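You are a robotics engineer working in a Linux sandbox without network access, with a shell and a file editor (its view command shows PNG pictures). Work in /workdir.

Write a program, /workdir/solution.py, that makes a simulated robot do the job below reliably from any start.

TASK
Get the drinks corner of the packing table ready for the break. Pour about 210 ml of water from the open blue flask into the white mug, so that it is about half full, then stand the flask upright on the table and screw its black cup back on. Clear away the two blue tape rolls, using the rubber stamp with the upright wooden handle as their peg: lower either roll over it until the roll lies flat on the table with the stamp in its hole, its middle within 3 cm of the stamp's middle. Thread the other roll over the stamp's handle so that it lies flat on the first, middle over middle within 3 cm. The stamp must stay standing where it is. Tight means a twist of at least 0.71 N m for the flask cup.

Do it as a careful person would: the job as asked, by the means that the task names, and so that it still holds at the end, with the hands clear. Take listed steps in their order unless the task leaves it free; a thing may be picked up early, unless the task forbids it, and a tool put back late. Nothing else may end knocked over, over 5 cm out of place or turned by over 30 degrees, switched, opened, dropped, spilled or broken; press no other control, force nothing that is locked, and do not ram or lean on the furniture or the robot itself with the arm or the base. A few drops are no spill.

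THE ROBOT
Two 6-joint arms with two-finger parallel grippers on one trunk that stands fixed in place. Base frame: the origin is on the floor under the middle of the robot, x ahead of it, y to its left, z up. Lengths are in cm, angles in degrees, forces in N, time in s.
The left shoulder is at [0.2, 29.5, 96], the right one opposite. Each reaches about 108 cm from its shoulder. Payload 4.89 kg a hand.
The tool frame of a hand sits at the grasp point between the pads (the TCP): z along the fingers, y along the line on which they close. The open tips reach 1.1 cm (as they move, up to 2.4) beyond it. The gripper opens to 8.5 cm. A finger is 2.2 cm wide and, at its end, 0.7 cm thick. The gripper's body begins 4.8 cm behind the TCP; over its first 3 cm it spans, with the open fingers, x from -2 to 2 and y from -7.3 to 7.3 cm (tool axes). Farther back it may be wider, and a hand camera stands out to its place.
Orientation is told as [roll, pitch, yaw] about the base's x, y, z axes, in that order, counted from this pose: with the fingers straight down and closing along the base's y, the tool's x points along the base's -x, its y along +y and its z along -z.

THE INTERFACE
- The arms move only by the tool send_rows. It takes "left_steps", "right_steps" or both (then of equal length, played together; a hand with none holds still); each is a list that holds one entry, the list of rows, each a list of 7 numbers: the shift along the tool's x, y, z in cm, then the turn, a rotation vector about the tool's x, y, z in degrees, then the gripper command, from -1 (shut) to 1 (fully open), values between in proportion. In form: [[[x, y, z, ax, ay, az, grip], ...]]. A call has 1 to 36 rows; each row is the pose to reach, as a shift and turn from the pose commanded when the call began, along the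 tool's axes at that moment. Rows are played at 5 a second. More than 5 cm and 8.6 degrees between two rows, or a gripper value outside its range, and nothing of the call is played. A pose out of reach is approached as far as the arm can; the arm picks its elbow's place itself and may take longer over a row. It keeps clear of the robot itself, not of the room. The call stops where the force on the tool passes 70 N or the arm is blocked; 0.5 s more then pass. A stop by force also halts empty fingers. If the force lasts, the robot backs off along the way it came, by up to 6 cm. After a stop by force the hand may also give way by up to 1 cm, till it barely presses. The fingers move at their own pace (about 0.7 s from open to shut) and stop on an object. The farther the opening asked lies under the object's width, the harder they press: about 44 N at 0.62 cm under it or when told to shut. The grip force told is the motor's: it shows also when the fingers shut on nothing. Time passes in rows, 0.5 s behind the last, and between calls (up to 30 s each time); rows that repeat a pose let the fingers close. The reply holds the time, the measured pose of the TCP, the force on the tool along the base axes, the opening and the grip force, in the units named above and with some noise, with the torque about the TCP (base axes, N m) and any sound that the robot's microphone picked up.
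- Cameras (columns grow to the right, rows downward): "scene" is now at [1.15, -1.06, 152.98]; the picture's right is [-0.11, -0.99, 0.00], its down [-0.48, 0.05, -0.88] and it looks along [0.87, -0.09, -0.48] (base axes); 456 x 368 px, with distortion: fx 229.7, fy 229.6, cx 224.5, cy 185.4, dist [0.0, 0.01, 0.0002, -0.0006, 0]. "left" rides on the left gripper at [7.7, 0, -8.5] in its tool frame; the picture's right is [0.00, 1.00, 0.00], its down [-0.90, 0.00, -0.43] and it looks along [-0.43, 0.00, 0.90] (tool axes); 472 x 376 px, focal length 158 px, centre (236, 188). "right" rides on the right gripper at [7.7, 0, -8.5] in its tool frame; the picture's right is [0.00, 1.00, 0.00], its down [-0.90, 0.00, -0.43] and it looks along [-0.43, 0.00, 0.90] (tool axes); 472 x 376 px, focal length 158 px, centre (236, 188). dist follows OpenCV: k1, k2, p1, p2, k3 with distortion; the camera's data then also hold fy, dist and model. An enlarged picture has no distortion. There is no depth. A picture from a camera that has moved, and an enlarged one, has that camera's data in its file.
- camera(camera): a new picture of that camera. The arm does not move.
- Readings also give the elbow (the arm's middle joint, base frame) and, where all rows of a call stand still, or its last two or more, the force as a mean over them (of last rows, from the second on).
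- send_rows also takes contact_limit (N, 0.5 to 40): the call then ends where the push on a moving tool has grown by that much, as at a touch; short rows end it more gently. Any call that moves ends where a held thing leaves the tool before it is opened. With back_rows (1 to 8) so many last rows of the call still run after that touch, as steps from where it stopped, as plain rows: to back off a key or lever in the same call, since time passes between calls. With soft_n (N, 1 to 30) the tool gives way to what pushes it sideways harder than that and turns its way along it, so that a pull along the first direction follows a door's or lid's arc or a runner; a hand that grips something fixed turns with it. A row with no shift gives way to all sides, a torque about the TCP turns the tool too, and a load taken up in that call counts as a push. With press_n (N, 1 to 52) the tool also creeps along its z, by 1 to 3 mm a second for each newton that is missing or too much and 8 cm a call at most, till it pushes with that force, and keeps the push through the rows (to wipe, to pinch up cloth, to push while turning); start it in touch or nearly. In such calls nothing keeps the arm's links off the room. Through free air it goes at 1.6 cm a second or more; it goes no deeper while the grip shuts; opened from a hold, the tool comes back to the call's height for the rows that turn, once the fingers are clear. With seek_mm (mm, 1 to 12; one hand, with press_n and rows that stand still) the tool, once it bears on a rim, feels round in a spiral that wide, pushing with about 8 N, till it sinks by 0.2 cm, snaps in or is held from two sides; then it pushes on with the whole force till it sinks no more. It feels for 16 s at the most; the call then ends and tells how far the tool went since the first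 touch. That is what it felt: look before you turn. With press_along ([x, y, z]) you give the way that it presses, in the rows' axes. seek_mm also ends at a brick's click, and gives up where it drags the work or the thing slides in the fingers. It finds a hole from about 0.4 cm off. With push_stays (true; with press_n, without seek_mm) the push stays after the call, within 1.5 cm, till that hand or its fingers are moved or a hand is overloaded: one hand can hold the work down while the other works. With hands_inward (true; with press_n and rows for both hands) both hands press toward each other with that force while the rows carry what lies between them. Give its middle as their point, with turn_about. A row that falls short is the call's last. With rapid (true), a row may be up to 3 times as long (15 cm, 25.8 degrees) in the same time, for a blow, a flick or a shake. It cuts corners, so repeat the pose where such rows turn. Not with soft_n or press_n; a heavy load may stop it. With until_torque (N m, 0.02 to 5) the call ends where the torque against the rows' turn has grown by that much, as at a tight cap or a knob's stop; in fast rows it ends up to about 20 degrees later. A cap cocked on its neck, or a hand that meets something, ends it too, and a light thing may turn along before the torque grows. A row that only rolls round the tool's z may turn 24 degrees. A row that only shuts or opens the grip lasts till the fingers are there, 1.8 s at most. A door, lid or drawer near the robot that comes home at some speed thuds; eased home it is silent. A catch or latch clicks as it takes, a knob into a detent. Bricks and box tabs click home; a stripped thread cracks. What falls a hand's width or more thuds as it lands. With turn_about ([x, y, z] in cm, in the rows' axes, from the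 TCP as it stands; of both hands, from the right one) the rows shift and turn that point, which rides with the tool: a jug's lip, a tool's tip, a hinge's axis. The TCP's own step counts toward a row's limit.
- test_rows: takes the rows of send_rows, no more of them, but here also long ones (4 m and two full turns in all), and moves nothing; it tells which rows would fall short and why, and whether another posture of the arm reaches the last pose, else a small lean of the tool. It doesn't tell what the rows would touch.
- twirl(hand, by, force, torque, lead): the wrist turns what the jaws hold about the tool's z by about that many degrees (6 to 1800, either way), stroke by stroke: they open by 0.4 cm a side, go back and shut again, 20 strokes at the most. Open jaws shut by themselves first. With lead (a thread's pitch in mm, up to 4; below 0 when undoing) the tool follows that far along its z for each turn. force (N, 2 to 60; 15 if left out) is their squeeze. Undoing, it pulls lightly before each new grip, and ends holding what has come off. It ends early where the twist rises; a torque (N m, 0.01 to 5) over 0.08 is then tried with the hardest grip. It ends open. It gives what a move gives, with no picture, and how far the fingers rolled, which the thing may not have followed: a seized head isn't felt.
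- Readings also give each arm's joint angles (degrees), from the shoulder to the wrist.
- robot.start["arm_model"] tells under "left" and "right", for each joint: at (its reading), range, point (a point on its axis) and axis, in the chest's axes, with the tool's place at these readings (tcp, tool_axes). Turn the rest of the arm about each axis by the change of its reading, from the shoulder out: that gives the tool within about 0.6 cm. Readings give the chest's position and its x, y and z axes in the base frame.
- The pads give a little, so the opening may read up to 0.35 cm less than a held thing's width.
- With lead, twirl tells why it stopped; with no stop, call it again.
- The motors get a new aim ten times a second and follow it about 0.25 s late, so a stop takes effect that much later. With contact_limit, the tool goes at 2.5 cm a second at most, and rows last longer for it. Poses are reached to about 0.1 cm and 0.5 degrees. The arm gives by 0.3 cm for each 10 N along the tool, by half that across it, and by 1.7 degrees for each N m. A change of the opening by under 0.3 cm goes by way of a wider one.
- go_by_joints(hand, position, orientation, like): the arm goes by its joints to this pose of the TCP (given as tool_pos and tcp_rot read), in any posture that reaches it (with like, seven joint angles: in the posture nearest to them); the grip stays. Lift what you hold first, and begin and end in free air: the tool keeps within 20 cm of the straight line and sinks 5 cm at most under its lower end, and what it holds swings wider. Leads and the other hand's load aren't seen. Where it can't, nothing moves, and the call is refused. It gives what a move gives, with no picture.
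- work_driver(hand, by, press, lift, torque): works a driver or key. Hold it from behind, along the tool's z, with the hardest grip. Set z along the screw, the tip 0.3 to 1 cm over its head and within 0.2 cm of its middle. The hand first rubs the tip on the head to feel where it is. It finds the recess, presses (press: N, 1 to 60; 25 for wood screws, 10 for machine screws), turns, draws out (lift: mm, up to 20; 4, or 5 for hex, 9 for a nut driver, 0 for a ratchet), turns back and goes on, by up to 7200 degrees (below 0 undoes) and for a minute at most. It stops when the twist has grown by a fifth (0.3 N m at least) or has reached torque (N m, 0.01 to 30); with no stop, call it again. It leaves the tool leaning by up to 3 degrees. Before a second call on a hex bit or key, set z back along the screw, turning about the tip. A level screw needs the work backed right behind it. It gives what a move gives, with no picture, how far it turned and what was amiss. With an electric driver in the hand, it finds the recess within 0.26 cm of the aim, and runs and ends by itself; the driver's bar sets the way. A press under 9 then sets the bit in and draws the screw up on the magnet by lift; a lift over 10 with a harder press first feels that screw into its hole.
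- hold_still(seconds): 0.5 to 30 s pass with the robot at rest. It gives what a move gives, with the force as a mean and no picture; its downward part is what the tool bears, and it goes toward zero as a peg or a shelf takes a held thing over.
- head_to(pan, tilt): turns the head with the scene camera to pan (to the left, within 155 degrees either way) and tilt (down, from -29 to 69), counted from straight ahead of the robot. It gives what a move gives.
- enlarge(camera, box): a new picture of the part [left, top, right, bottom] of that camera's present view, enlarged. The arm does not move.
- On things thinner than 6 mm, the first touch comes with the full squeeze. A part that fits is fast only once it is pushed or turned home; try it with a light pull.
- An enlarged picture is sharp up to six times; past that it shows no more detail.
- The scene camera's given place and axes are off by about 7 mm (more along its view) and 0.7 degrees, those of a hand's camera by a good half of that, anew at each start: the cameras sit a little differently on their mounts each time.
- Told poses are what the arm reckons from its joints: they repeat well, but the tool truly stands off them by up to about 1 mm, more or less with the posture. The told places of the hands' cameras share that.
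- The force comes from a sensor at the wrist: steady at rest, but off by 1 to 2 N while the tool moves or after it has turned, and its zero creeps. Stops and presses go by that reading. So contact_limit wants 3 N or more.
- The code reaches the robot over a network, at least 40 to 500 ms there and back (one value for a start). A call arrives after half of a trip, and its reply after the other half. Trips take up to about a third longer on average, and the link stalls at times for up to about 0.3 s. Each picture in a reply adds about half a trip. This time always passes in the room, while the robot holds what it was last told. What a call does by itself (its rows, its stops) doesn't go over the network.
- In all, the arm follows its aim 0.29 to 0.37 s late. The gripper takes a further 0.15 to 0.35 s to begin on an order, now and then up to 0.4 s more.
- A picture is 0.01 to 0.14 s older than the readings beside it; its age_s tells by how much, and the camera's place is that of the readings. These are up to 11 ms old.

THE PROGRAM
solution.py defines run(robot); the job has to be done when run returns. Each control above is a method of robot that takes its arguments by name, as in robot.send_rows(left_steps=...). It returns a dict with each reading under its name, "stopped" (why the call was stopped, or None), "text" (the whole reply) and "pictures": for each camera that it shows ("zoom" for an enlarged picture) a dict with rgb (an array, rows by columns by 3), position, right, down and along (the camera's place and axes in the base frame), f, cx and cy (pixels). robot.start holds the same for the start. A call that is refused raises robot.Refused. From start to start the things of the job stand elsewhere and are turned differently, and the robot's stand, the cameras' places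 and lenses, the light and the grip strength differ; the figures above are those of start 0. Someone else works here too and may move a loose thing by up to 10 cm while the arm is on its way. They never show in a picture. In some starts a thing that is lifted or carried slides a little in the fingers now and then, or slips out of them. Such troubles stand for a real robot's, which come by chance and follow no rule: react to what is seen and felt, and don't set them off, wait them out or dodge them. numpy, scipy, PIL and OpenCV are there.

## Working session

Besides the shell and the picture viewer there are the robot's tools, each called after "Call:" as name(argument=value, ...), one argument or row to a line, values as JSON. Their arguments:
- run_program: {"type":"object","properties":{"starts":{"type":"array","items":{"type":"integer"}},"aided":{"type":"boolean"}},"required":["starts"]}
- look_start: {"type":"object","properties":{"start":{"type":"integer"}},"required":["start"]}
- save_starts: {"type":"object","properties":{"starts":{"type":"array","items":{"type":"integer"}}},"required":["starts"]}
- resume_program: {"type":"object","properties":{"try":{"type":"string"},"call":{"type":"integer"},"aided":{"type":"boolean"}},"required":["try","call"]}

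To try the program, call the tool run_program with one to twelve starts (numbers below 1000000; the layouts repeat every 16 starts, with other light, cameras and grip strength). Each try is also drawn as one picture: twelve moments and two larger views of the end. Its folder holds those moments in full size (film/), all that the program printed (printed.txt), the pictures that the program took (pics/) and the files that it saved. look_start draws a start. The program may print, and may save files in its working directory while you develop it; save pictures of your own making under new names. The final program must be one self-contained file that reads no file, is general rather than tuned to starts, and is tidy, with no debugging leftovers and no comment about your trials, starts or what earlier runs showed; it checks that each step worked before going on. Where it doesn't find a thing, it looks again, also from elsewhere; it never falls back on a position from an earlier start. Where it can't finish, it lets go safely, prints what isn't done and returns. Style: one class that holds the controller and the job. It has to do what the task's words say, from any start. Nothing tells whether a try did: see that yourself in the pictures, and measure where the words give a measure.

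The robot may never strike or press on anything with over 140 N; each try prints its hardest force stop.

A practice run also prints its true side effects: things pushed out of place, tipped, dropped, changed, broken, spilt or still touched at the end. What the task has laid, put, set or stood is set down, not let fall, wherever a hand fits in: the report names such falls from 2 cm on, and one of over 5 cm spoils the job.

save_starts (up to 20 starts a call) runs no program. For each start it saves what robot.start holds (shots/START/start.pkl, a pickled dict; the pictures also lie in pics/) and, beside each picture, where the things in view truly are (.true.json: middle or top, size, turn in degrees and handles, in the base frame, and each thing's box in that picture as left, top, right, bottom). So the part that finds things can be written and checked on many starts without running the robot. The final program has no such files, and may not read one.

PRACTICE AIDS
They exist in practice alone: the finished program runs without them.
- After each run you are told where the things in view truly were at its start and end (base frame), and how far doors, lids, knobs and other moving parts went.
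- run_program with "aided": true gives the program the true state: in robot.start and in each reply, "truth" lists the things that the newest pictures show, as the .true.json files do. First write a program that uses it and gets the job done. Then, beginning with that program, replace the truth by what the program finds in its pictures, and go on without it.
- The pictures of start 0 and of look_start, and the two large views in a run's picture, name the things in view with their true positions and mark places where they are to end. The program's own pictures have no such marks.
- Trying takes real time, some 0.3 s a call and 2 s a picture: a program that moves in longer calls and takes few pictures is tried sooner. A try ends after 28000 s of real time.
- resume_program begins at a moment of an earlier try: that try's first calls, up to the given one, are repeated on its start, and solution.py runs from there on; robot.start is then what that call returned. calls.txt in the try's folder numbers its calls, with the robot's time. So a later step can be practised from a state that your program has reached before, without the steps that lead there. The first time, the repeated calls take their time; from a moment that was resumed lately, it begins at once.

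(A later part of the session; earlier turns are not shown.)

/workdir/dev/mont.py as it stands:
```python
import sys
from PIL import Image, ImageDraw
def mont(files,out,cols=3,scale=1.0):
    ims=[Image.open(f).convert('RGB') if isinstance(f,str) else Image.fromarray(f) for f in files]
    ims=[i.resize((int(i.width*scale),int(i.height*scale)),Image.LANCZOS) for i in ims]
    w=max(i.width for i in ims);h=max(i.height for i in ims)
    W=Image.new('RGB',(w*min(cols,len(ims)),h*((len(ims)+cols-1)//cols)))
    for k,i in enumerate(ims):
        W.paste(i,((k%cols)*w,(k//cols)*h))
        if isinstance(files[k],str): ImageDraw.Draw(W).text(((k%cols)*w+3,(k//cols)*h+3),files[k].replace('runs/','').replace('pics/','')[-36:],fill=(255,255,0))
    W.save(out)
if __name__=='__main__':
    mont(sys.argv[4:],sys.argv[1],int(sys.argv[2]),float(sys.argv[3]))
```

```bash
cd /workdir && cat dev/p4.py dev/p5.py
```

```text
    # ---------------------------------------------------------------- finding the things

    def tiles(self, wide):
        """Pictures that together show the table in fair detail."""
        if wide.tiles is None:
            middles = [np.array([74.0, y, self.table + 8]) for y in (-33, 0, 33)]
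            wide.tiles = [view for view in (self.close_up(wide, middle, 24) for middle in middles) if view]
            wide.tiles += [wide] * (wide.camera in HANDS)
        return wide.tiles

    def is_own_place(self, name, pose):
        """False where the pose is that of the other roll."""
        return all(apart(pose, self.things[other]) > 2.2 for other in self.things
                   if other != name and kind_of(other) == kind_of(name))

    def confirm(self, name, wide, guess, spread=STANDING, least=0.55):
        """A close look for a thing near a guess; returns the fit, or None."""
        kind = kind_of(name)
        radius, height = SIZE[kind]
        view = self.close_up(wide, carried(guess, UP * height / 2), max(radius, height / 2) + 2.5)
        for found in self.search(view, kind, [guess], spread) if view else []:
            if found.support >= least and self.is_own_place(name, found.pose):
                return found
        return None

    def discover(self, name, wide, spread=STANDING):
        """Searches the whole table for a thing; returns the fit, or None."""
        places = product(np.arange(AREA_X[0] + 5, AREA_X[1], 9), np.arange(AREA_Y[0] + 5, AREA_Y[1], 9))
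        guesses = [frame((x, y, self.table)) for x, y in places]
        fits = [found for view in self.tiles(wide) for found in self.search(view, kind_of(name), guesses, spread)]
        tried = [self.things[other] for other in self.things if other != name and kind_of(other) == kind_of(name)]
        for found in sorted(fits, key=lambda found: -found.support):
            if found.support > 0.4 and len(tried) < 4 and all(apart(found.pose, pose) > 6 for pose in tried):
                tried.append(found.pose)
                found = self.confirm(name, wide, self.upright(found.pose), spread, least=0.66)
                if found:
                    return found
        return None

    def upright(self, pose):
        """The same place and turn, standing on the table."""
        return frame((*pose[:2, 3], self.table), UP * bearing(pose[:, 0]))

    def hidden_share(self, name, wide):
        """How much of a thing the arms and the other things hide from a camera."""
        pose = self.things[name]
        points = carried(pose, self.outline(wide, kind_of(name), pose)[0][::4])
        lines = self.sight_lines(self.eye(wide)[:3, 3], points)
        gap = self.gap_to_things(lines, ignore=[name])
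        for hand in HANDS:
            gap = np.minimum(gap, self.gap_to_balls(lines, self.other_arm(hand)))
        return (gap.min(1) < 0).mean()

    def loose(self):
        """The things that are neither held nor in their final place."""
        busy = self.settled | {load.name for load in self.held.values()}
        return [name for name in THINGS if name not in busy]

    def missing(self):
        return [name for name in self.loose() if name not in self.things]

    def review(self):
        """The head looks whether any loose thing has been moved; returns the names of those that have."""
        wide, moved = self.picture("scene"), []
        for name in self.loose():
            known = self.things.get(name)
            found = known is not None and self.confirm(name, wide, known) or self.discover(name, wide)
            if found and (known is None or apart(found.pose, known) > 1.2):
                self.things[name] = found.pose
                moved.append(name)
            elif not found and known is not None and self.hidden_share(name, wide) < 0.1:
                del self.things[name]
                moved.append(name)
        return moved

    def lookouts(self, hand):
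        """Takes a hand to three places over the table, turned differently in each, and yields its pictures."""
        outward = bearing(np.array([72.0, 0.0, 0.0]) - self.base[hand])
        side = np.sign(self.base[hand][1])
        for swing, tilt, roll, lowest in ((20 * side, 15, 75 * side, 22), (0, 20, 0, 34), (-16 * side, 15, -75 * side, 22)):
            above = self.base[hand] * (1, 1, 0) + (68 if swing else 62) * heading(outward + swing) + self.table * UP
            for height in range(lowest if "flask" in self.things else 34, 40, 4):
                pose = hand_pose(above + height * UP, outward + swing, tilt, roll)
                if self.clearance(hand, [pose], others=self.other_arm(hand))[0] > 4:
                    self.travel(hand, pose)
                    self.rest()
                    yield self.picture(hand)
                    break

    def rest(self, seconds=0.5):
        self.state = self.robot.hold_still(seconds=seconds)

    def find(self, *names):
        """Makes sure of where the things are, with the hands' cameras for those that the head does not see."""
        self.park(*HANDS)
        self.review()
        for hand in HANDS:
            for wide in self.lookouts(hand) if self.missing() else []:
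                for name in self.missing():
                    found = self.discover(name, wide)
                    if found:
                        self.things[name] = found.pose
                if not self.missing():
                    break
            self.park(hand)
        for name in set(names) & set(self.missing()):
            raise RuntimeError(f"the {kind_of(name)} is nowhere to be seen standing on the table")

    def survey(self):
        """Finds the things with all cameras, learns from that how the cameras sit, and maps the table."""
        self.park(*HANDS)
        self.state = self.robot.head_to(pan=0, tilt=38)
        self.rest()
        sightings = []

        def note_all(wide):
            for name in THINGS:
                found = (self.confirm(name, wide, self.things[name], UNCALIBRATED, least=0.66)
                         if name in self.things else self.discover(name, wide, UNCALIBRATED))
                if found:
                    self.things[name] = self.upright(found.pose)
                    sightings.append((name, found))

        overview = self.picture("scene")
        note_all(overview)
        self.find_front(overview)
        for hand in HANDS:
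            for wide in self.lookouts(hand):
                note_all(wide)
            self.park(hand)
        self.calibrate(sightings)
        self.find()
        overview = self.picture("scene")
        self.find_front(overview)
        self.map_clutter(overview)

    def calibrate(self, sightings):
        """Adjusts the cameras' mounts, the things' places and the table's height until all sightings agree."""
        cameras = list(self.mount)
        if any(sum(found.view.camera == camera for _, found in sightings) < 3 for camera in cameras):
            raise RuntimeError("too few things were seen to calibrate the cameras")
        spread = np.r_[np.full(6 * len(cameras), 0.15), np.full(2 * len(THINGS), 9.0), 0.05]
        change = np.zeros(len(spread))
        for scale in (1.5, 0.6, 0.3, 0.2):
            all_slopes, all_misses = [], []
            for name, found in sightings:
                eye = self.eye(found.view)
                pose = frame(self.things[name][:3, 3], UP * bearing(found.pose[:, 0]))
                local = carried(inv(eye) @ pose, found.points)
                normals = found.planes @ eye[:3, :3].T
                mount, place = 6 * cameras.index(found.view.camera), 6 * len(cameras) + 2 * THINGS.index(name)
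                slopes = np.zeros((len(local), len(spread)))
                slopes[:, mount:mount + 6] = -np.c_[found.planes, np.radians(np.cross(local, found.planes))]
                slopes[:, [place, place + 1, -1]] = normals
                all_slopes.append(slopes)
                all_misses.append((found.planes * local).sum(1))
            step = self.robust_step(np.vstack(all_slopes), np.concatenate(all_misses), spread, scale, change)
            change += step
            self.table += step[-1]
            for camera, (shift, turn) in zip(cameras, step[:6 * len(cameras)].reshape(-1, 2, 3)):
                self.mount[camera] = self.mount[camera] @ frame(shift, turn)
            for name, shift in zip(THINGS, step[6 * len(cameras):-1].reshape(-1, 2)):
                if name in self.things:
                    self.things[name] = self.upright(frame((*shift, 0)) @ self.things[name])

    def table_colours(self, overview, xs, ys):
        """A grid of points on the table's plane and the colours that the head sees there."""
        points = np.stack(np.broadcast_arrays(xs[:, None], ys, self.table), axis=-1)
        colours = np.zeros(points.shape)
        for view in self.tiles(overview):
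            pixels, _ = self.project(view, points)
            shown = self.within(view, pixels)
            colours[shown] = np.stack([self.sample(view.rgb[..., k], pixels[shown]) for k in range(3)], axis=-1)
        return points, colours

    def find_front(self, overview):
        """Finds the table's front edge, the last long and sharp one before the things, and its right end."""
        xs = np.arange(AREA_X[0] - 2, min([pose[0, 3] for pose in self.things.values()] + [72.0]), 0.25)
        ys = np.arange(AREA_Y[0], 30.0)
        brightness = np.log(self.table_colours(overview, xs, ys)[1].sum(2) + 30)
        jumps = ndimage.maximum_filter1d(abs(brightness[4:] - brightness[:-4]), 3, axis=0)
        typical = np.median(jumps[:, ys > -30], axis=1)
        row = np.flatnonzero(typical >= min(0.12, typical.max()))[-1]
        along = ndimage.median_filter(jumps[max(row - 8, 0):row + 3].max(0), 3)
        self.front = xs[row]
        self.right_end = ys[(along < 0.08) & (ys < 0)].max(initial=ys[0])

    def map_clutter(self, overview):
        """Maps the distance to whatever colourful stands on the table and is none of the job's things."""
        points, colours = self.table_colours(overview, np.arange(*AREA_X), np.arange(*AREA_Y))
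        colourful = np.ptp(colours, axis=2) > 0.53 * (colours.max(2) + 15)
        lines = self.sight_lines(self.eye(overview)[:3, 3], points[colourful])
        colourful[colourful] = self.gap_to_things(lines).min(1) > 1.5
        patches, count = ndimage.label(ndimage.binary_closing(colourful, np.ones((3, 3))))
        large = [label for label in range(1, count + 1) if ndimage.binary_erosion(patches == label, np.ones((7, 7))).any()]
        if large:
            self.clutter = ndimage.distance_transform_edt(~np.isin(patches, large)) - 0.5

    def water_in_mug(self, view, mug):
        """The millilitres that the tinted water's edge on the mug's far wall stands for; None if there is no edge."""
        eye = carried(inv(mug), self.eye(view)[:3, 3])
        heights = np.arange(MUG_FLOOR + 0.2, 7.2, 0.04)
        wall = np.array([heading(bearing(-eye) + angle) for angle in range(-80, 81, 2)]) * MUG_BORE
        points = wall[:, None] + heights[:, None] * UP
        at_rim = points + (eye - points) * ((7.9 - heights) / (eye[2] - heights))[:, None]
        pixels, _ = self.project(view, carried(mug, points))
        red, green, blue = (np.log(self.sample(view.rgb[..., k], pixels) + 10) for k in range(3))
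        shown = (norm(at_rim[..., :2], axis=2) < MUG_BORE - 0.15) & self.within(view, pixels)
        shown &= ~ndimage.binary_dilation(blue - green > 0.3, np.ones((3, 9)))
        tint = ndimage.uniform_filter(green - red - 0.5 * (blue - green) - 0.15 * green, (3, 5))
        jumps = np.clip(tint[:, :-6] - tint[:, 6:], -0.1, 0.1)
        usable = ndimage.minimum_filter1d(shown, 11, axis=1)[:, 3:-3]
        strength = (jumps * usable).sum(0) / np.maximum(usable.sum(0), 20)
        self.debug_level = strength.max(), heights[strength.argmax() + 3]
        if strength.max() < 0.022:
            return None
        peak = np.maximum(strength - 0.8 * strength.max(), 0) * (abs(np.arange(len(strength)) - strength.argmax()) < 6)
        return np.pi * MUG_BORE ** 2 * (np.average(heights[3:-3], weights=peak) - MUG_FLOOR)

    # ---------------------------------------------------------------- choosing grips and places

    def room_along(self, hand, poses, offsets, **options):
        """For each pose, the least clearance over its copies shifted by the offsets."""
        shifted = np.repeat(np.array(poses)[:, None], len(offsets), axis=1)
        shifted[..., :3, 3] += np.array(offsets)
        return self.clearance(hand, shifted.reshape(-1, 4, 4), **options).reshape(len(poses), -1).min(1)

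    @staticmethod
    def drawn_back(grip, distance):
        """A side grip's pose, this far before the flask."""
        return frame(-distance * heading(bearing(grip[:, 2]))) @ grip

    def flask_grip(self, hand, foot, heights=(FLASK_GRIP,), ignore=("flask",), others=None):
        """The roomiest grip round the body of the flask standing at foot, as (room, tool pose)."""
        outward = bearing(foot - self.base[hand])
        choices = list(product(range(-60, 61, 12), heights))
        grips = [hand_pose(foot + height * UP, outward + swing, SIDE_TILT) for swing, height in choices]
        ways = [self.drawn_back(grip, distance) for grip in grips for distance in (0, 5, 10)]
        room = self.clearance(hand, ways, ignore, others, opening=OPEN).reshape(-1, 3).min(1)
        best = np.argmax(np.minimum(room, 3.5) - [0.01 * abs(swing) + 0.3 * height for swing, height in choices])
        return room[best], grips[best]

    def top_grip(self, hand, foot, rise, **options):
        """The roomiest grip from above on the cup at foot, with a way in from rise above it, as (room, tool pose)."""
        outward = bearing(foot - self.base[hand])
        swings = np.arange(-90, 91, 30)
        grips = [hand_pose(foot + CUP_GRIP * UP, outward + swing) for swing in swings]
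        room = self.room_along(hand, grips, [0 * UP, rise * UP], opening=OPEN, **options)
        best = np.argmax(np.minimum(room, 4.0) - 0.005 * abs(swings))
        return room[best], grips[best]

    def roll_plans(self, name, level):
        """Ways to take a roll by its wall and lay it round the stamp, the best first.

        The hand leans along the wall, so that its knuckles pass beside the stamp's knob, and the inner finger
        comes to lie along the stamp's long side.
        """
        roll, stamp = self.things[name], self.things["stamp"]
        plans = []
        for hand, side in product(HANDS, (-1, 1)):
            grip = hand_pose((0, 4.5 * side, 2.3), 0, ROLL_TILT) @ frame(-0.85 * UP)
            load = SimpleNamespace(name=name, pose=inv(grip))
            outward = bearing(roll[:3, 3] - self.base[hand])
            swings, skews = np.arange(-72, 73, 8), np.tile(np.arange(-24, 25, 8), 2)
            yaws = skews + np.repeat([0, 180], len(skews) // 2)
            picks = [frame(roll[:3, 3], UP * (outward + swing)) @ grip for swing in swings]
            seats = [stamp @ frame(2.5 * level * UP, UP * yaw) @ frame((0, 0.3 * side, 0)) for yaw in yaws]
            lays = [seat @ grip for seat in seats]
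            passed = ["stamp", "cup", name] + [other for other in ROLLS if level]
            pick_room = self.room_along(hand, picks, np.outer((0, 4, 9), UP), ignore=["cup", name],
                                        opening=ROLL_OPENING)
            lay_room = self.room_along(hand, lays, np.outer((0, 5, ROLL_HOVER - 2.5 * level), UP),
                                       ignore=passed, opening=2.8, load=load)
            room = np.minimum(pick_room[:, None], lay_room)
            merit = np.minimum(room, 3.5) - 0.008 * abs(swings)[:, None] - 0.03 * abs(skews)
            pick, lay = np.unravel_index(merit.argmax(), merit.shape)
            plans.append(SimpleNamespace(name=name, hand=hand, grip=picks[pick], seat=seats[lay], lay=lays[lay],
                                         room=room[pick, lay], merit=merit[pick, lay]))
        return sorted(plans, key=lambda plan: -plan.merit)

    def closing_plan(self):
        """Which hand turns the cup and which one holds the flask, their grips, and the least room they have."""
        foot, plans = self.things["flask"][:3, 3], []
        for turner, holder in (HANDS[::-1], HANDS):
            plan = SimpleNamespace(turner=turner, holder=holder, room=-99.0)
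            if holder not in self.held:
                plan.room, plan.turn = self.top_grip(turner, foot + CUP_SEAT * UP, 8, ignore=["flask", "cup"])
            if plan.room > 0 and "cup" in self.loose():
                room, plan.pick = self.top_grip(turner, self.things["cup"][:3, 3], 7, ignore=["cup"])
                plan.room = min(plan.room, room)
            if plan.room > 0:
                room, plan.hold = self.flask_grip(holder, foot, (FLASK_GRIP, FLASK_GRIP + 3), ["flask", "cup"],
                                                  others=self.body(turner, [plan.turn], OPEN)[1][0])
                plan.room = min(plan.room, room)
            plans.append(plan)
        return max(plans, key=lambda plan: min(plan.room, 3.0))

    def flask_spot(self, hand):
        """A place for the held flask where it can be closed and is out of the rolls' way."""
        load = self.held.pop(hand)
        waiting = [name for name in ROLLS if name in self.things and name not in self.settled and "stamp" in self.things]
        self.things.pop("flask", None)
        sweeps = [[(plan.room, self.body(plan.hand, [plan.grip, plan.lay])[1])
                   for plan in self.roll_plans(name, 1) if plan.room > 0.3] for name in waiting]
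        ys = [pose[1, 3] for pose in self.things.values()] + [self.right_end + 12]
        spots = []
        for x, y in product(self.front + np.arange(7, 32, 3.5), np.arange(min(ys), max(ys), 3.5)):
            spot = frame((x, y, self.table))
            ball = np.array([[x, y, self.table, SIZE["flask"][0]]])
            free = min(self.gap_to_things(ball)[0], self.gap_to_room(ball)[0])
            aside = min([max(min(3 * room, self.gap_to_thing(balls, "flask", spot).min()) for room, balls in plans)
                         for plans in sweeps if plans] + [10.0])
            from_edges = min(x - self.front, 12) + min(y - self.right_end, 20)
            if free > 2.5:
                spots.append((min(aside, 10) + 0.6 * min(free, 9) + 0.2 * from_edges, spot))
        options = []
        for merit, spot in sorted(spots, key=lambda entry: -entry[0]):
            self.things["flask"] = spot
            room, grip = self.flask_grip(hand, spot[:3, 3])
            if room > 0.5 and "cup" in self.things and not self.closed:
                room = min(room, self.closing_plan().room)
            if room > 0.5:
                options.append((merit + 3 * min(room, 3), spot @ frame(turn=UP * bearing(grip[:, 2]))))
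            if len(options) == 12:
                break
        self.held[hand] = load
        if not options:
            raise RuntimeError("there is no good place for the flask")
        return max(options, key=lambda option: option[0])[1]

    def spare_spot(self, hand):
        """A free place for the held thing, at or near the one that it came from."""
        load = self.held[hand]
        shifts = np.array(list(product(range(-9, 10, 3), range(-9, 10, 3), [0])))
        shifts = shifts[(shifts[:, 0] >= 0) | (shifts[:, 0] + load.origin[0, 3] > self.front + 8)]
        room = self.clearance(hand, [self.holding_at(hand, frame(shift) @ load.origin) for shift in shifts])
        return frame(shifts[np.argmax(np.minimum(room, LEAST_ROOM) - 0.05 * norm(shifts, axis=1))]) @ load.origin

    def pouring_pose(self, way, tilt):
        """The right tool's pose with the flask tilted toward the mug; from 60 degrees on, its lip is over the mug."""
        angle = np.radians(tilt)
        foot_drop = FLASK_HEIGHT * np.cos(angle) + (SIZE["flask"][0] - LIP_RADIUS) * np.sin(angle)
        height = max(SIZE["mug"][1] + 3.0, foot_drop + np.interp(tilt, (0, 30, 60), (10, 9, 4.5)))
        lip = np.array([-np.interp(tilt, (0, 60), (13, 1.6)), 0, height])
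        spin = way.side * (90 - way.spin * np.sin(np.radians(min(1.25 * tilt, 90))))
        flask = (frame(self.things["mug"][:3, 3], UP * way.azimuth) @ frame(lip, (0, tilt, 0))
                 @ frame((-LIP_RADIUS, 0, -FLASK_HEIGHT), UP * spin))
        return flask @ inv(self.held["right"].pose)

    def pouring_way(self):
        """The direction of pouring that leaves most room round the arm and lets the head see into the mug."""
        mug, eye = self.things["mug"][:3, 3], self.eye(self.picture("scene"))[:3, 3]
        wall = np.array([mug + MUG_BORE * heading(bearing(mug - eye) + angle) + 4.5 * UP for angle in (-50, 0, 50)])
        ways = []
        for side, spin, azimuth in product((-1, 1), (12, 22, 32, 45), range(-170, -10, 8)):
            way = SimpleNamespace(side=side, spin=spin, azimuth=side * azimuth, tilt=0.0)
            poses = [self.pouring_pose(way, tilt) for tilt in (0, 25, 45, 60, 70, 78, 94, 87)]
            room = self.clearance("right", poses, ignore=["mug"]).min()
            if room > 0.6:
                sight = self.gap_to_balls(self.sight_lines(eye, wall), self.body("right", poses[-1:])[1][0]).min()
                ways.append((min(room, 6.0) + 1.5 * min(sight, 2.0) - 0.04 * spin - 0.005 * abs(azimuth + 90), way))
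        if not ways:
            raise RuntimeError("there is no room to pour")
        return max(ways, key=lambda entry: entry[0])[1]
```

```bash
cd /workdir && cat dev/p6.py dev/p7.py
```

```text
    # ---------------------------------------------------------------- handling the things

    def check_place(self, name, *cameras):
        """Refines a thing's place with the first camera that sees it; it must not have been moved."""
        known, wides = self.things[name], []
        found = None
        for camera in cameras:
            if not found:
                wides.append(self.picture(camera))
                found = self.confirm(name, wides[-1], known, least=0.4)
        for wide in wides:
            found = found or self.discover(name, wide)
        if not found:
            del self.things[name]
            raise RuntimeError(f"the {kind_of(name)} is not to be seen in its place")
        self.things[name] = self.upright(found.pose)
        if apart(found.pose, known) > 1.2:
            raise RuntimeError(f"the {kind_of(name)} is no longer where it was")

    def reach_for(self, hand, name, stages, opening):
        """Takes the open hand through the stages to a thing, looking at it from each, and grips it in the last."""
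        planned = self.things[name][:3, 3]
        self.opening[hand] = opening
        self.travel(hand, stages[0])
        self.way_out[hand] = stages[0][:3, 3] - stages[-1][:3, 3]
        for stage in stages[1:] + stages[-1:]:
            self.check_place(name, hand, "scene")
            if self.move(hand, frame(self.things[name][:3, 3] - planned) @ stage, contact_limit=6):
                raise RuntimeError(f"the hand touched something on its way to the {kind_of(name)}")
        if abs(self.set_grip(hand, 0) - GRIP_WIDTH[kind_of(name)]) > 0.6:
            self.set_grip(hand, opening)
            raise RuntimeError(f"the fingers missed the {kind_of(name)}")

    def take(self, hand, name, stages, opening, rise):
        """Grips a thing, lifts it and makes sure that it has come along."""
        pose = inv(stages[-1]) @ frame(self.things[name][:3, 3], UP * bearing(-stages[-1][:, 0]))
        self.reach_for(hand, name, stages, opening)
        self.held[hand] = SimpleNamespace(name=name, pose=pose, first_pose=pose, origin=self.tool(hand) @ pose,
                                          opening=opening, sure=True)
        self.move(hand, frame(rise * UP) @ self.tool(hand), step=1.2)
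        self.check_load(hand)

    def has_lost_load(self, hand):
        return self.state[hand + "_opening"] < GRIP_WIDTH[kind_of(self.held[hand].name)] - 0.9

    def check_load(self, hand, tolerance=0.3):
        """Looks how the held thing sits in the fingers; True if it has slid by more than the tolerance."""
        load = self.held[hand]
        kind, wide = kind_of(load.name), self.picture(hand)
        expected = self.tool(hand) @ load.pose
        view = kind != "flask" and self.close_up(wide, carried(expected, UP * SIZE[kind][1] / 2), 6.5) or wide
        fits = [self.fit(view, kind, expected, UNTILTED if kind == "cup" else LOOSE, reach) for reach in (0.6, 1.2, 2.4)]
        found = max(fits, key=lambda found: found.support)
        self.note(load.name, found, "in hand", hand)
        foot_shown = kind != "flask" or (found.points[:, 2] < 1.31).sum() > 3
        if self.has_lost_load(hand) or found.support < 0.35 or not foot_shown:
            load.sure = False
            raise RuntimeError(f"the {kind} has slipped")
        ends = [0 * UP, SIZE[kind][1] * UP]
        slid = norm(carried(found.pose, ends) - carried(expected, ends), axis=1).max() > tolerance
        if slid:
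            load.pose = inv(self.tool(hand)) @ found.pose
        return slid

    def holding_at(self, hand, pose, rise=0.0):
        """The tool pose that brings the held thing this high above a pose."""
        return frame(rise * UP) @ pose @ inv(self.held[hand].pose)

    def lower_onto(self, hand, seat):
        """Lowers the held thing toward its seat until it bears; returns how high above the seat that is."""
        touched = self.move(hand, self.holding_at(hand, seat, -1.5), step=0.25, contact_limit=4)
        if not touched or self.has_lost_load(hand):
            raise RuntimeError(f"the {kind_of(self.held[hand].name)} found nothing to bear on")
        return (self.tool(hand) @ self.held[hand].pose)[2, 3] - seat[2, 3]

    def release(self, hand, opening):
        """Lets go of the held thing and takes the hand clear of it."""
        load, tool = self.held.pop(hand), self.tool(hand)
        self.things[load.name] = self.upright(tool @ load.pose)
        self.way_out[hand] = -10 * heading(bearing(tool[:, 2])) if load.name == "flask" else 11 * UP
        self.set_grip(hand, opening)
        self.withdraw(hand)

    def withdraw(self, hand):
        if hand in self.way_out:
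            self.move(hand, frame(self.way_out.pop(hand)) @ self.tool(hand), step=1.5)

    def set_down(self, hand):
        """Sets the held thing down on a free part of the table."""
        load = self.held[hand]
        self.review()
        spot = self.flask_spot(hand) if load.name == "flask" and self.poured else self.spare_spot(hand)
        rise = 3.0 if load.sure else 7.0
        self.travel(hand, self.holding_at(hand, spot, rise))
        if load.sure and self.check_load(hand):
            self.move(hand, self.holding_at(hand, spot, rise))
        if self.lower_onto(hand, spot) > rise - 1:
            raise RuntimeError(f"the {kind_of(load.name)} touched something above the table")
        self.release(hand, load.opening)
        self.check_place(load.name, hand, "scene")

    # ---------------------------------------------------------------- the water

    def take_flask(self, hand):
        room, grip = self.flask_grip(hand, self.things["flask"][:3, 3])
        if room < LEAST_ROOM:
            raise RuntimeError("there is no room to grip the flask")
        self.take(hand, "flask", [self.drawn_back(grip, distance) for distance in (10, 5, 0)], OPEN, rise=4)

    def tilt_flask(self, way, goal):
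        count = int(abs(goal - way.tilt) / 3.5) + 1
        shares = np.sin(np.linspace(0, np.pi / 2, count + 1)[1:]) ** 2
        poses = [self.pouring_pose(way, way.tilt + share * (goal - way.tilt)) for share in shares]
        stopped = self.play("right", self.line(self.tool("right"), poses[0])[:-1] + poses)
        way.tilt = lean_of(self.tool("right") @ self.held["right"].pose) if stopped else goal
        if stopped:
            raise RuntimeError(f"the flask could not be tilted ({stopped})")

    def mug_view(self):
        """The head's close look at the mug, which must still stand where the water is aimed."""
        mug = self.things["mug"]
        found = self.fit(self.close_up(self.picture("scene"), carried(mug, 6 * UP), 6), "mug", mug, STANDING, 0.8)
        self.note("mug", found, "watch")
        if found.support < 0.3 or apart(found.pose, mug) > 0.8:
            raise RuntimeError("the mug is no longer where it was")
        return found

    def pour(self):
        """Tilts the flask over the mug little by little, while the head watches the water rise."""
        if "right" not in self.held:
            self.find("flask", "mug")
            self.take_flask("right")
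        way = self.pouring_way()
        self.travel("right", self.pouring_pose(way, 0))
        self.check_load("right")
        self.check_place("mug", "scene")
        try:
            for tilt in (55, 74):
                self.tilt_flask(way, tilt)
                self.check_load("right", 0.6)
                self.mug_view()
            self.rest(3.0)
            unpoured = self.state["right_mean force"][2] - self.water / 102
            while self.water < WATER_ML - 10:
                if way.tilt > 100:
                    raise RuntimeError("the flask has run dry")
                self.tilt_flask(way, way.tilt + (2.0 if way.tilt < 82 else np.clip((WATER_ML - self.water) / 60, 0.15, 1)))
                self.rest(3.0)
                mug = self.mug_view()
                seen = self.water_in_mug(mug.view, mug.pose)
                weighed = 102 * (self.state["right_mean force"][2] - unpoured)
                self.say("LEVEL", round(way.tilt, 2), seen and round(seen), round(weighed), np.round(self.debug_level, 3).tolist(), mug.view.n)
                self.water = seen or max(self.water, weighed - 50)
                self.check_load("right", 1.0)
            self.poured = True
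        finally:
            if not self.has_lost_load("right"):
                self.tilt_flask(way, 0)

    def stand_flask(self):
        if "right" in self.held:
            self.set_down("right")
        self.find("flask")

    # ---------------------------------------------------------------- the cup

    def shift_flask(self):
        """Stands the flask somewhere better."""
        hand = max(HANDS[::-1], key=lambda hand: min(self.flask_grip(hand, self.things["flask"][:3, 3])[0], 1.0))
        self.take_flask(hand)
        self.set_down(hand)
        self.park(hand)

    def close_flask(self):
        """One hand holds the flask while the other puts the cup on and screws it tight."""
        if not self.held:
            self.find("flask", "cup")
            if self.closing_plan().room < LEAST_ROOM:
                self.shift_flask()
        plan = self.closing_plan()
        self.say("closing", plan.turner, plan.room)
        if plan.room < LEAST_ROOM:
            raise RuntimeError("there is no room to close the flask")
        turner, holder, foot = plan.turner, plan.holder, self.things["flask"][:3, 3]
        if "cup" in self.loose():
            self.take(turner, "cup", [frame(rise * UP) @ plan.pick for rise in (9, 4, 0)], OPEN, rise=5)
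        self.travel(turner, frame(8 * UP) @ plan.turn)
        self.reach_for(holder, "flask", [self.drawn_back(plan.hold, distance) for distance in (10, 5, 0)], OPEN)
        self.things["flask"] = self.upright(self.tool(holder))
        turn = frame(self.things["flask"][:3, 3] - foot) @ plan.turn
        if turner in self.held:
            self.seat_cup(turner)
        self.way_out[turner] = 8 * UP
        self.set_grip(turner, OPEN)
        self.move(turner, turn, contact_limit=6)
        self.tighten(turner, holder)
        for hand in (turner, holder):
            self.set_grip(hand, OPEN)
            self.withdraw(hand)
        self.park(holder, turner)
        found = self.confirm("cup", self.picture("scene"), frame(CUP_SEAT * UP) @ self.things["flask"], (0.05, 0.05, 1, 3, 3, 1))
        self.closed = True

    def seat_cup(self, hand):
        self.check_load(hand)
        yaw = bearing((self.tool(hand) @ self.held[hand].pose)[:, 0])
        seat = frame(self.things["flask"][:3, 3] + CUP_SEAT * UP, UP * yaw)
        self.move(hand, self.holding_at(hand, seat, 6.5))
        high = self.lower_onto(hand, seat)
        self.say("cup down at", high, self.state[hand + "_force"])
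        if high > 1.2:
            self.play(hand, [self.tool(hand)] * 4, press_n=8, seek_mm=7)
        if apart(self.tool(hand), self.holding_at(hand, seat)) > 1.5:
            self.move(hand, frame(6 * UP) @ self.tool(hand))
            self.held[hand].sure = False
            raise RuntimeError("the cup caught on the flask's neck")
        self.held.pop(hand)
        self.things.pop("cup")
        self.settled.add("cup")

    def tighten(self, hand, holder):
        def show(tag):
            self.say(tag, *[self.state.get(h + k) for h in (hand, holder) for k in ("_tool_pos", "_tcp_rot", "_force", "_torque")], self.state[hand + "_opening"], self.state[hand + "_joint angles"][-1], self.state.get("fingers rolled"), self.state.get("strokes"))
        grip = self.tool(hand)
        for _ in range(8):
            self.set_grip(hand, OPEN)
            self.play(hand, self.line(self.tool(hand), grip @ frame(turn=-54 * UP)))
            self.set_grip(hand, 0)
            show("gripped")
            stroke = [self.tool(hand) @ frame(UP * angle * CUP_LEAD / 360, UP * angle) for angle in range(3, 109, 3)]
            snug = self.play(hand, stroke, until_torque=0.4)
            show("stroke")
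            for _ in range(20 if snug else 0):
                self.play(hand, [self.tool(hand) @ frame(turn=1.2 * UP)] * 3)
                show("step")
                if abs(self.state[hand + "_torque"][2]) > 1.35 * TIGHT_NM:
                    return
        raise RuntimeError("the cup does not come tight")

    # ---------------------------------------------------------------- the rolls

    def choose_roll(self, level):
        """The best plan for the next roll; the one nearer to the stamp goes first, as it may be in the way."""
        names = sorted(set(ROLLS) - self.settled, key=lambda name: apart(self.things[name], self.things["stamp"]))
        return max((self.roll_plans(name, level)[0] for name in names), key=lambda plan: min(plan.room, LEAST_ROOM))

    def lay_roll(self):
        level = len(self.settled.intersection(ROLLS))
        self.find("stamp", *ROLLS)
        plan = self.choose_roll(level)
        self.say("roll plan", plan.name, plan.hand, plan.room)
        if plan.room < LEAST_ROOM:
            raise RuntimeError("there is no room to move the roll")
        hand, stamp = plan.hand, self.things["stamp"]
        self.take(hand, plan.name, [frame(rise * UP) @ plan.grip for rise in (9, 4, 0)], ROLL_OPENING, rise=5)
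        hover = ROLL_HOVER - 2.5 * level
        self.travel(hand, self.holding_at(hand, plan.seat, hover))
        self.check_place("stamp", hand, "scene")
        self.check_load(hand, 0)
        seat = frame(self.things["stamp"][:3, 3] - stamp[:3, 3]) @ plan.seat
        self.move(hand, self.holding_at(hand, seat, hover - 2.5))
        self.check_load(hand, 0)
        high = self.lower_onto(hand, seat)
        self.say("roll down at", high, self.state[hand + "_force"])
        if high > 0.8:
            self.move(hand, self.holding_at(hand, seat, hover))
            raise RuntimeError("the roll caught on the stamp")
        self.release(hand, 2.8)
        found = self.confirm(plan.name, self.picture(hand), seat, LOOSE)
        self.confirm("stamp", self.picture(hand), stamp, least=0.1)
        self.things[plan.name] = seat
        self.settled.add(plan.name)
        self.park(hand)

    # ---------------------------------------------------------------- the job

    def recover(self, keep_load):
        """Frees the hands and draws them back, so that a step can start afresh."""
        self.rest(1.0)
        for hand in sorted(HANDS, key=lambda hand: -self.tool(hand)[2, 3]):
            if hand in self.held and self.has_lost_load(hand):
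                self.release(hand, self.held[hand].opening)
            elif hand not in self.held:
                self.set_grip(hand, self.opening[hand] or OPEN)
                self.withdraw(hand)
        self.park(*[hand for hand in HANDS if hand not in self.held])
        for hand, load in list(self.held.items()):
            self.review()
            if not (keep_load and load.sure) or self.missing():
                self.set_down(hand)
                self.park(hand)

    def succeeds(self, what, action, *arguments):
        try:
            action(*arguments)
        except (RuntimeError, self.robot.Refused) as trouble:
            print(f"While trying to {what}: {trouble}.")
            return False
        return True

    def do_job(self):
        steps = [("look over the table", self.survey), ("pour the water", self.pour),
                 ("stand the flask on the table", self.stand_flask), ("screw the cup on", self.close_flask),
                 ("lay the first roll round the stamp", self.lay_roll), ("lay the second roll on it", self.lay_roll)]
        failures = 0
        while steps and failures < ATTEMPTS:
            if self.succeeds(*steps[0]):
                steps, failures = steps[1:], 0
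            else:
                failures += 1
                self.succeeds("clear the hands", self.recover, failures % 2 == 1)
        print("Not done: " + "; ".join(what for what, _ in steps) + "." if steps else "The drinks corner is ready.")
```

```bash
cd /workdir && cat dev/dbg.py dev/sum.sh dev/show.py solution.py
```

```text
import sys,pickle,time,functools,traceback; sys.path.insert(0,'/workdir/dev')
import core
from core import *
np.set_printoptions(precision=2,suppress=True,linewidth=200)
def ps(p): return f"{p[:3,3].round(2)} lean {lean_of(p):.1f}"
class Spy:
    def __init__(s,robot):
        s.r=robot; s.start=robot.start; s.Refused=robot.Refused; s.n=0; s.truth=robot.start.get('truth'); s.t=robot.start.get('time',0); s.pics=[]
    def __getattr__(s,k):
        f=getattr(s.r,k)
        def g(**kw):
            r=f(**kw); s.n+=1; s.t=r.get('time',s.t)
            if r.get('truth') and r.get('pictures'): s.truth=r['truth']
            for c,p in r.get('pictures',{}).items(): p['n']=s.n; p['cam']=kw.get('camera'); p['truth']=r.get('truth'); s.pics.append(p)
            if r.get('stopped'): print(f"   [{s.n}] {k} STOP {r['stopped'][:110]}")
            snd={a:b for a,b in r.items() if 'sound' in a and b}
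            if snd: print(f"   [{s.n}] SOUND {snd}")
            return r
        return g
class Dbg(DrinksCorner):
    def __init__(s,robot):
        super().__init__(Spy(robot)); s.fits=[]; s.depth=0; s.snaps={}
    def say(s,*a): print(f"[{s.robot.n} {s.robot.t:.0f}s]"+' '*s.depth,*a)
    @staticmethod
    def as_view(camera,picture):
        v=DrinksCorner.as_view(camera,picture); v.n=picture.get('n'); v.truth=picture.get('truth'); return v
    def note(s,name,f,tag='',hand=None):
        if f is None: s.say(tag,name,'NOT SEEN'); return
        pts=s.outline(f.view,kind_of(name),f.pose)[0]; s.fits.append((f.view.n,name,s.project(f.view,carried(f.pose,pts))[0],f.pose,f.support))
        e=''
        key={'flask':'vacuum flask','mug':'enamel mug','roll':'masking tape','stamp':'stamp','cup':'cup'}[kind_of(name)]
        T=[t for t in (f.view.truth or []) if t['name'].endswith(key)]
        if T:
            mid=carried(f.pose,UP*{'flask':12.65,'mug':4,'roll':1.25,'stamp':3.95,'cup':3.3}[kind_of(name)])
            e='err %s'%min([mid-np.array(t['centre']) for t in T],key=norm).round(2)
            if hand:
                t=min(T,key=lambda t:norm(mid-t['centre'])); ld=s.held[hand]; nom=s.tool(hand)@ld.first_pose
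                e+=f" TRUE slid {(np.array(t['centre'])-carried(nom,carried(inv(f.pose),mid))).round(1)} tilt {t['tilt']} vs {lean_of(nom):.0f}"
        if hand: e+=f" open {s.state[hand+'_opening']} rel {turn_of(inv(s.tool(hand)@s.held[hand].first_pose)@f.pose).round(1)}"
        s.say(tag,name,f.view.camera,ps(f.pose),f"yaw {bearing(f.pose[:,0]):.0f} sup {f.support:.2f}",e)
    def confirm(s,name,wide,guess,*a,**k):
        f=super().confirm(name,wide,guess,*a,**k); s.note(name,f,'confirm'); return f
    def snapshot(s):
        s.snaps[s.robot.n]=pickle.dumps({k:v for k,v in s.__dict__.items() if k not in('robot','fits','snaps','state','depth')}|{'state':{k:v for k,v in s.state.items() if k!='pictures'}})
    def save(s):
        pickle.dump(dict(pics=s.robot.pics,fits=s.fits,snaps=s.snaps,mount=s.mount),open('log.pkl','wb'))
def traced(name):
    f=getattr(Dbg,name)
    @functools.wraps(f)
    def g(s,*a,**k):
        s.snapshot(); t=time.process_time()
        s.say('>',name,*[ps(x) if isinstance(x,np.ndarray) and x.shape==(4,4) else x if isinstance(x,(str,int,float)) else '' for x in a]); s.depth+=1
        try: return f(s,*a,**k)
        except RuntimeError as e:
            if not hasattr(e,'told'): s.say('!!',name,e); e.told=1
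            raise
        finally: s.depth-=1
    setattr(Dbg,name,g)
for n in 'travel find survey calibrate review flask_spot pouring_way serve_water close_flask stack_rolls lay_roll take_flask pour stand_flask take_cup cap_flask tighten recover set_down take'.split():
    if hasattr(Dbg,n): traced(n)
def go(robot,body,resume=None):
    keep=sys.stdout; sys.stdout=open('out.txt','w',buffering=1)
    if resume:
        robot.start.setdefault('arm_model',pickle.load(open('/workdir/shots/0/start.pkl','rb'))['arm_model'])
        if 'chest position' not in robot.start: robot.start.update(robot.hold_still(seconds=.5))
    c=Dbg(robot)
    if resume:
        st=c.state; c.__dict__.update(pickle.loads(pickle.load(open(f'/workdir/runs/{resume[0]}/log.pkl','rb'))['snaps'][resume[1]])); c.state=st; c.robot.n=resume[1]
    try: body(c)
    except Exception: traceback.print_exc(file=sys.stdout)
    finally: c.say('END cpu',round(time.process_time())); c.snapshot(); c.save(); sys.stdout=keep
for d in /workdir/runs/$1*; do echo "== $(basename $d)"; grep -E "While|Not done|ready|Error|END|SOUND|left the tool|down at|closing|roll plan" $d/out.txt | cut -c1-150; grep LEVEL $d/out.txt | tail -2; done
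import sys,pickle,glob,cv2; sys.path.insert(0,'/workdir/dev')
from mont import mont
def load(k): return pickle.load(open(sorted(glob.glob(f'/workdir/runs/*{k}/log.pkl'))[-1],'rb'))
def drawn(L,n,over=True):
    im=[p for p in L['pics'] if p['n']==n][0]['rgb'].copy()
    for m,name,px,*_ in L['fits']:
        if m==n and over:
            for q in px[::2]: cv2.circle(im,tuple(int(round(max(-999,min(999,v)))) for v in q),1,(255,255,0),-1)
    cv2.putText(im,str(n),(3,14),0,.5,(255,0,0),2); return im
if __name__=='__main__':
    L=load(sys.argv[1]); mont([drawn(L,abs(int(n)),int(n)>0) for n in sys.argv[4:]],'/tmp/m.png',int(sys.argv[2]),float(sys.argv[3]))
import sys; sys.path.insert(0,'/workdir/dev')
from dbg import *
def run(robot): go(robot,Dbg.do_job)
```

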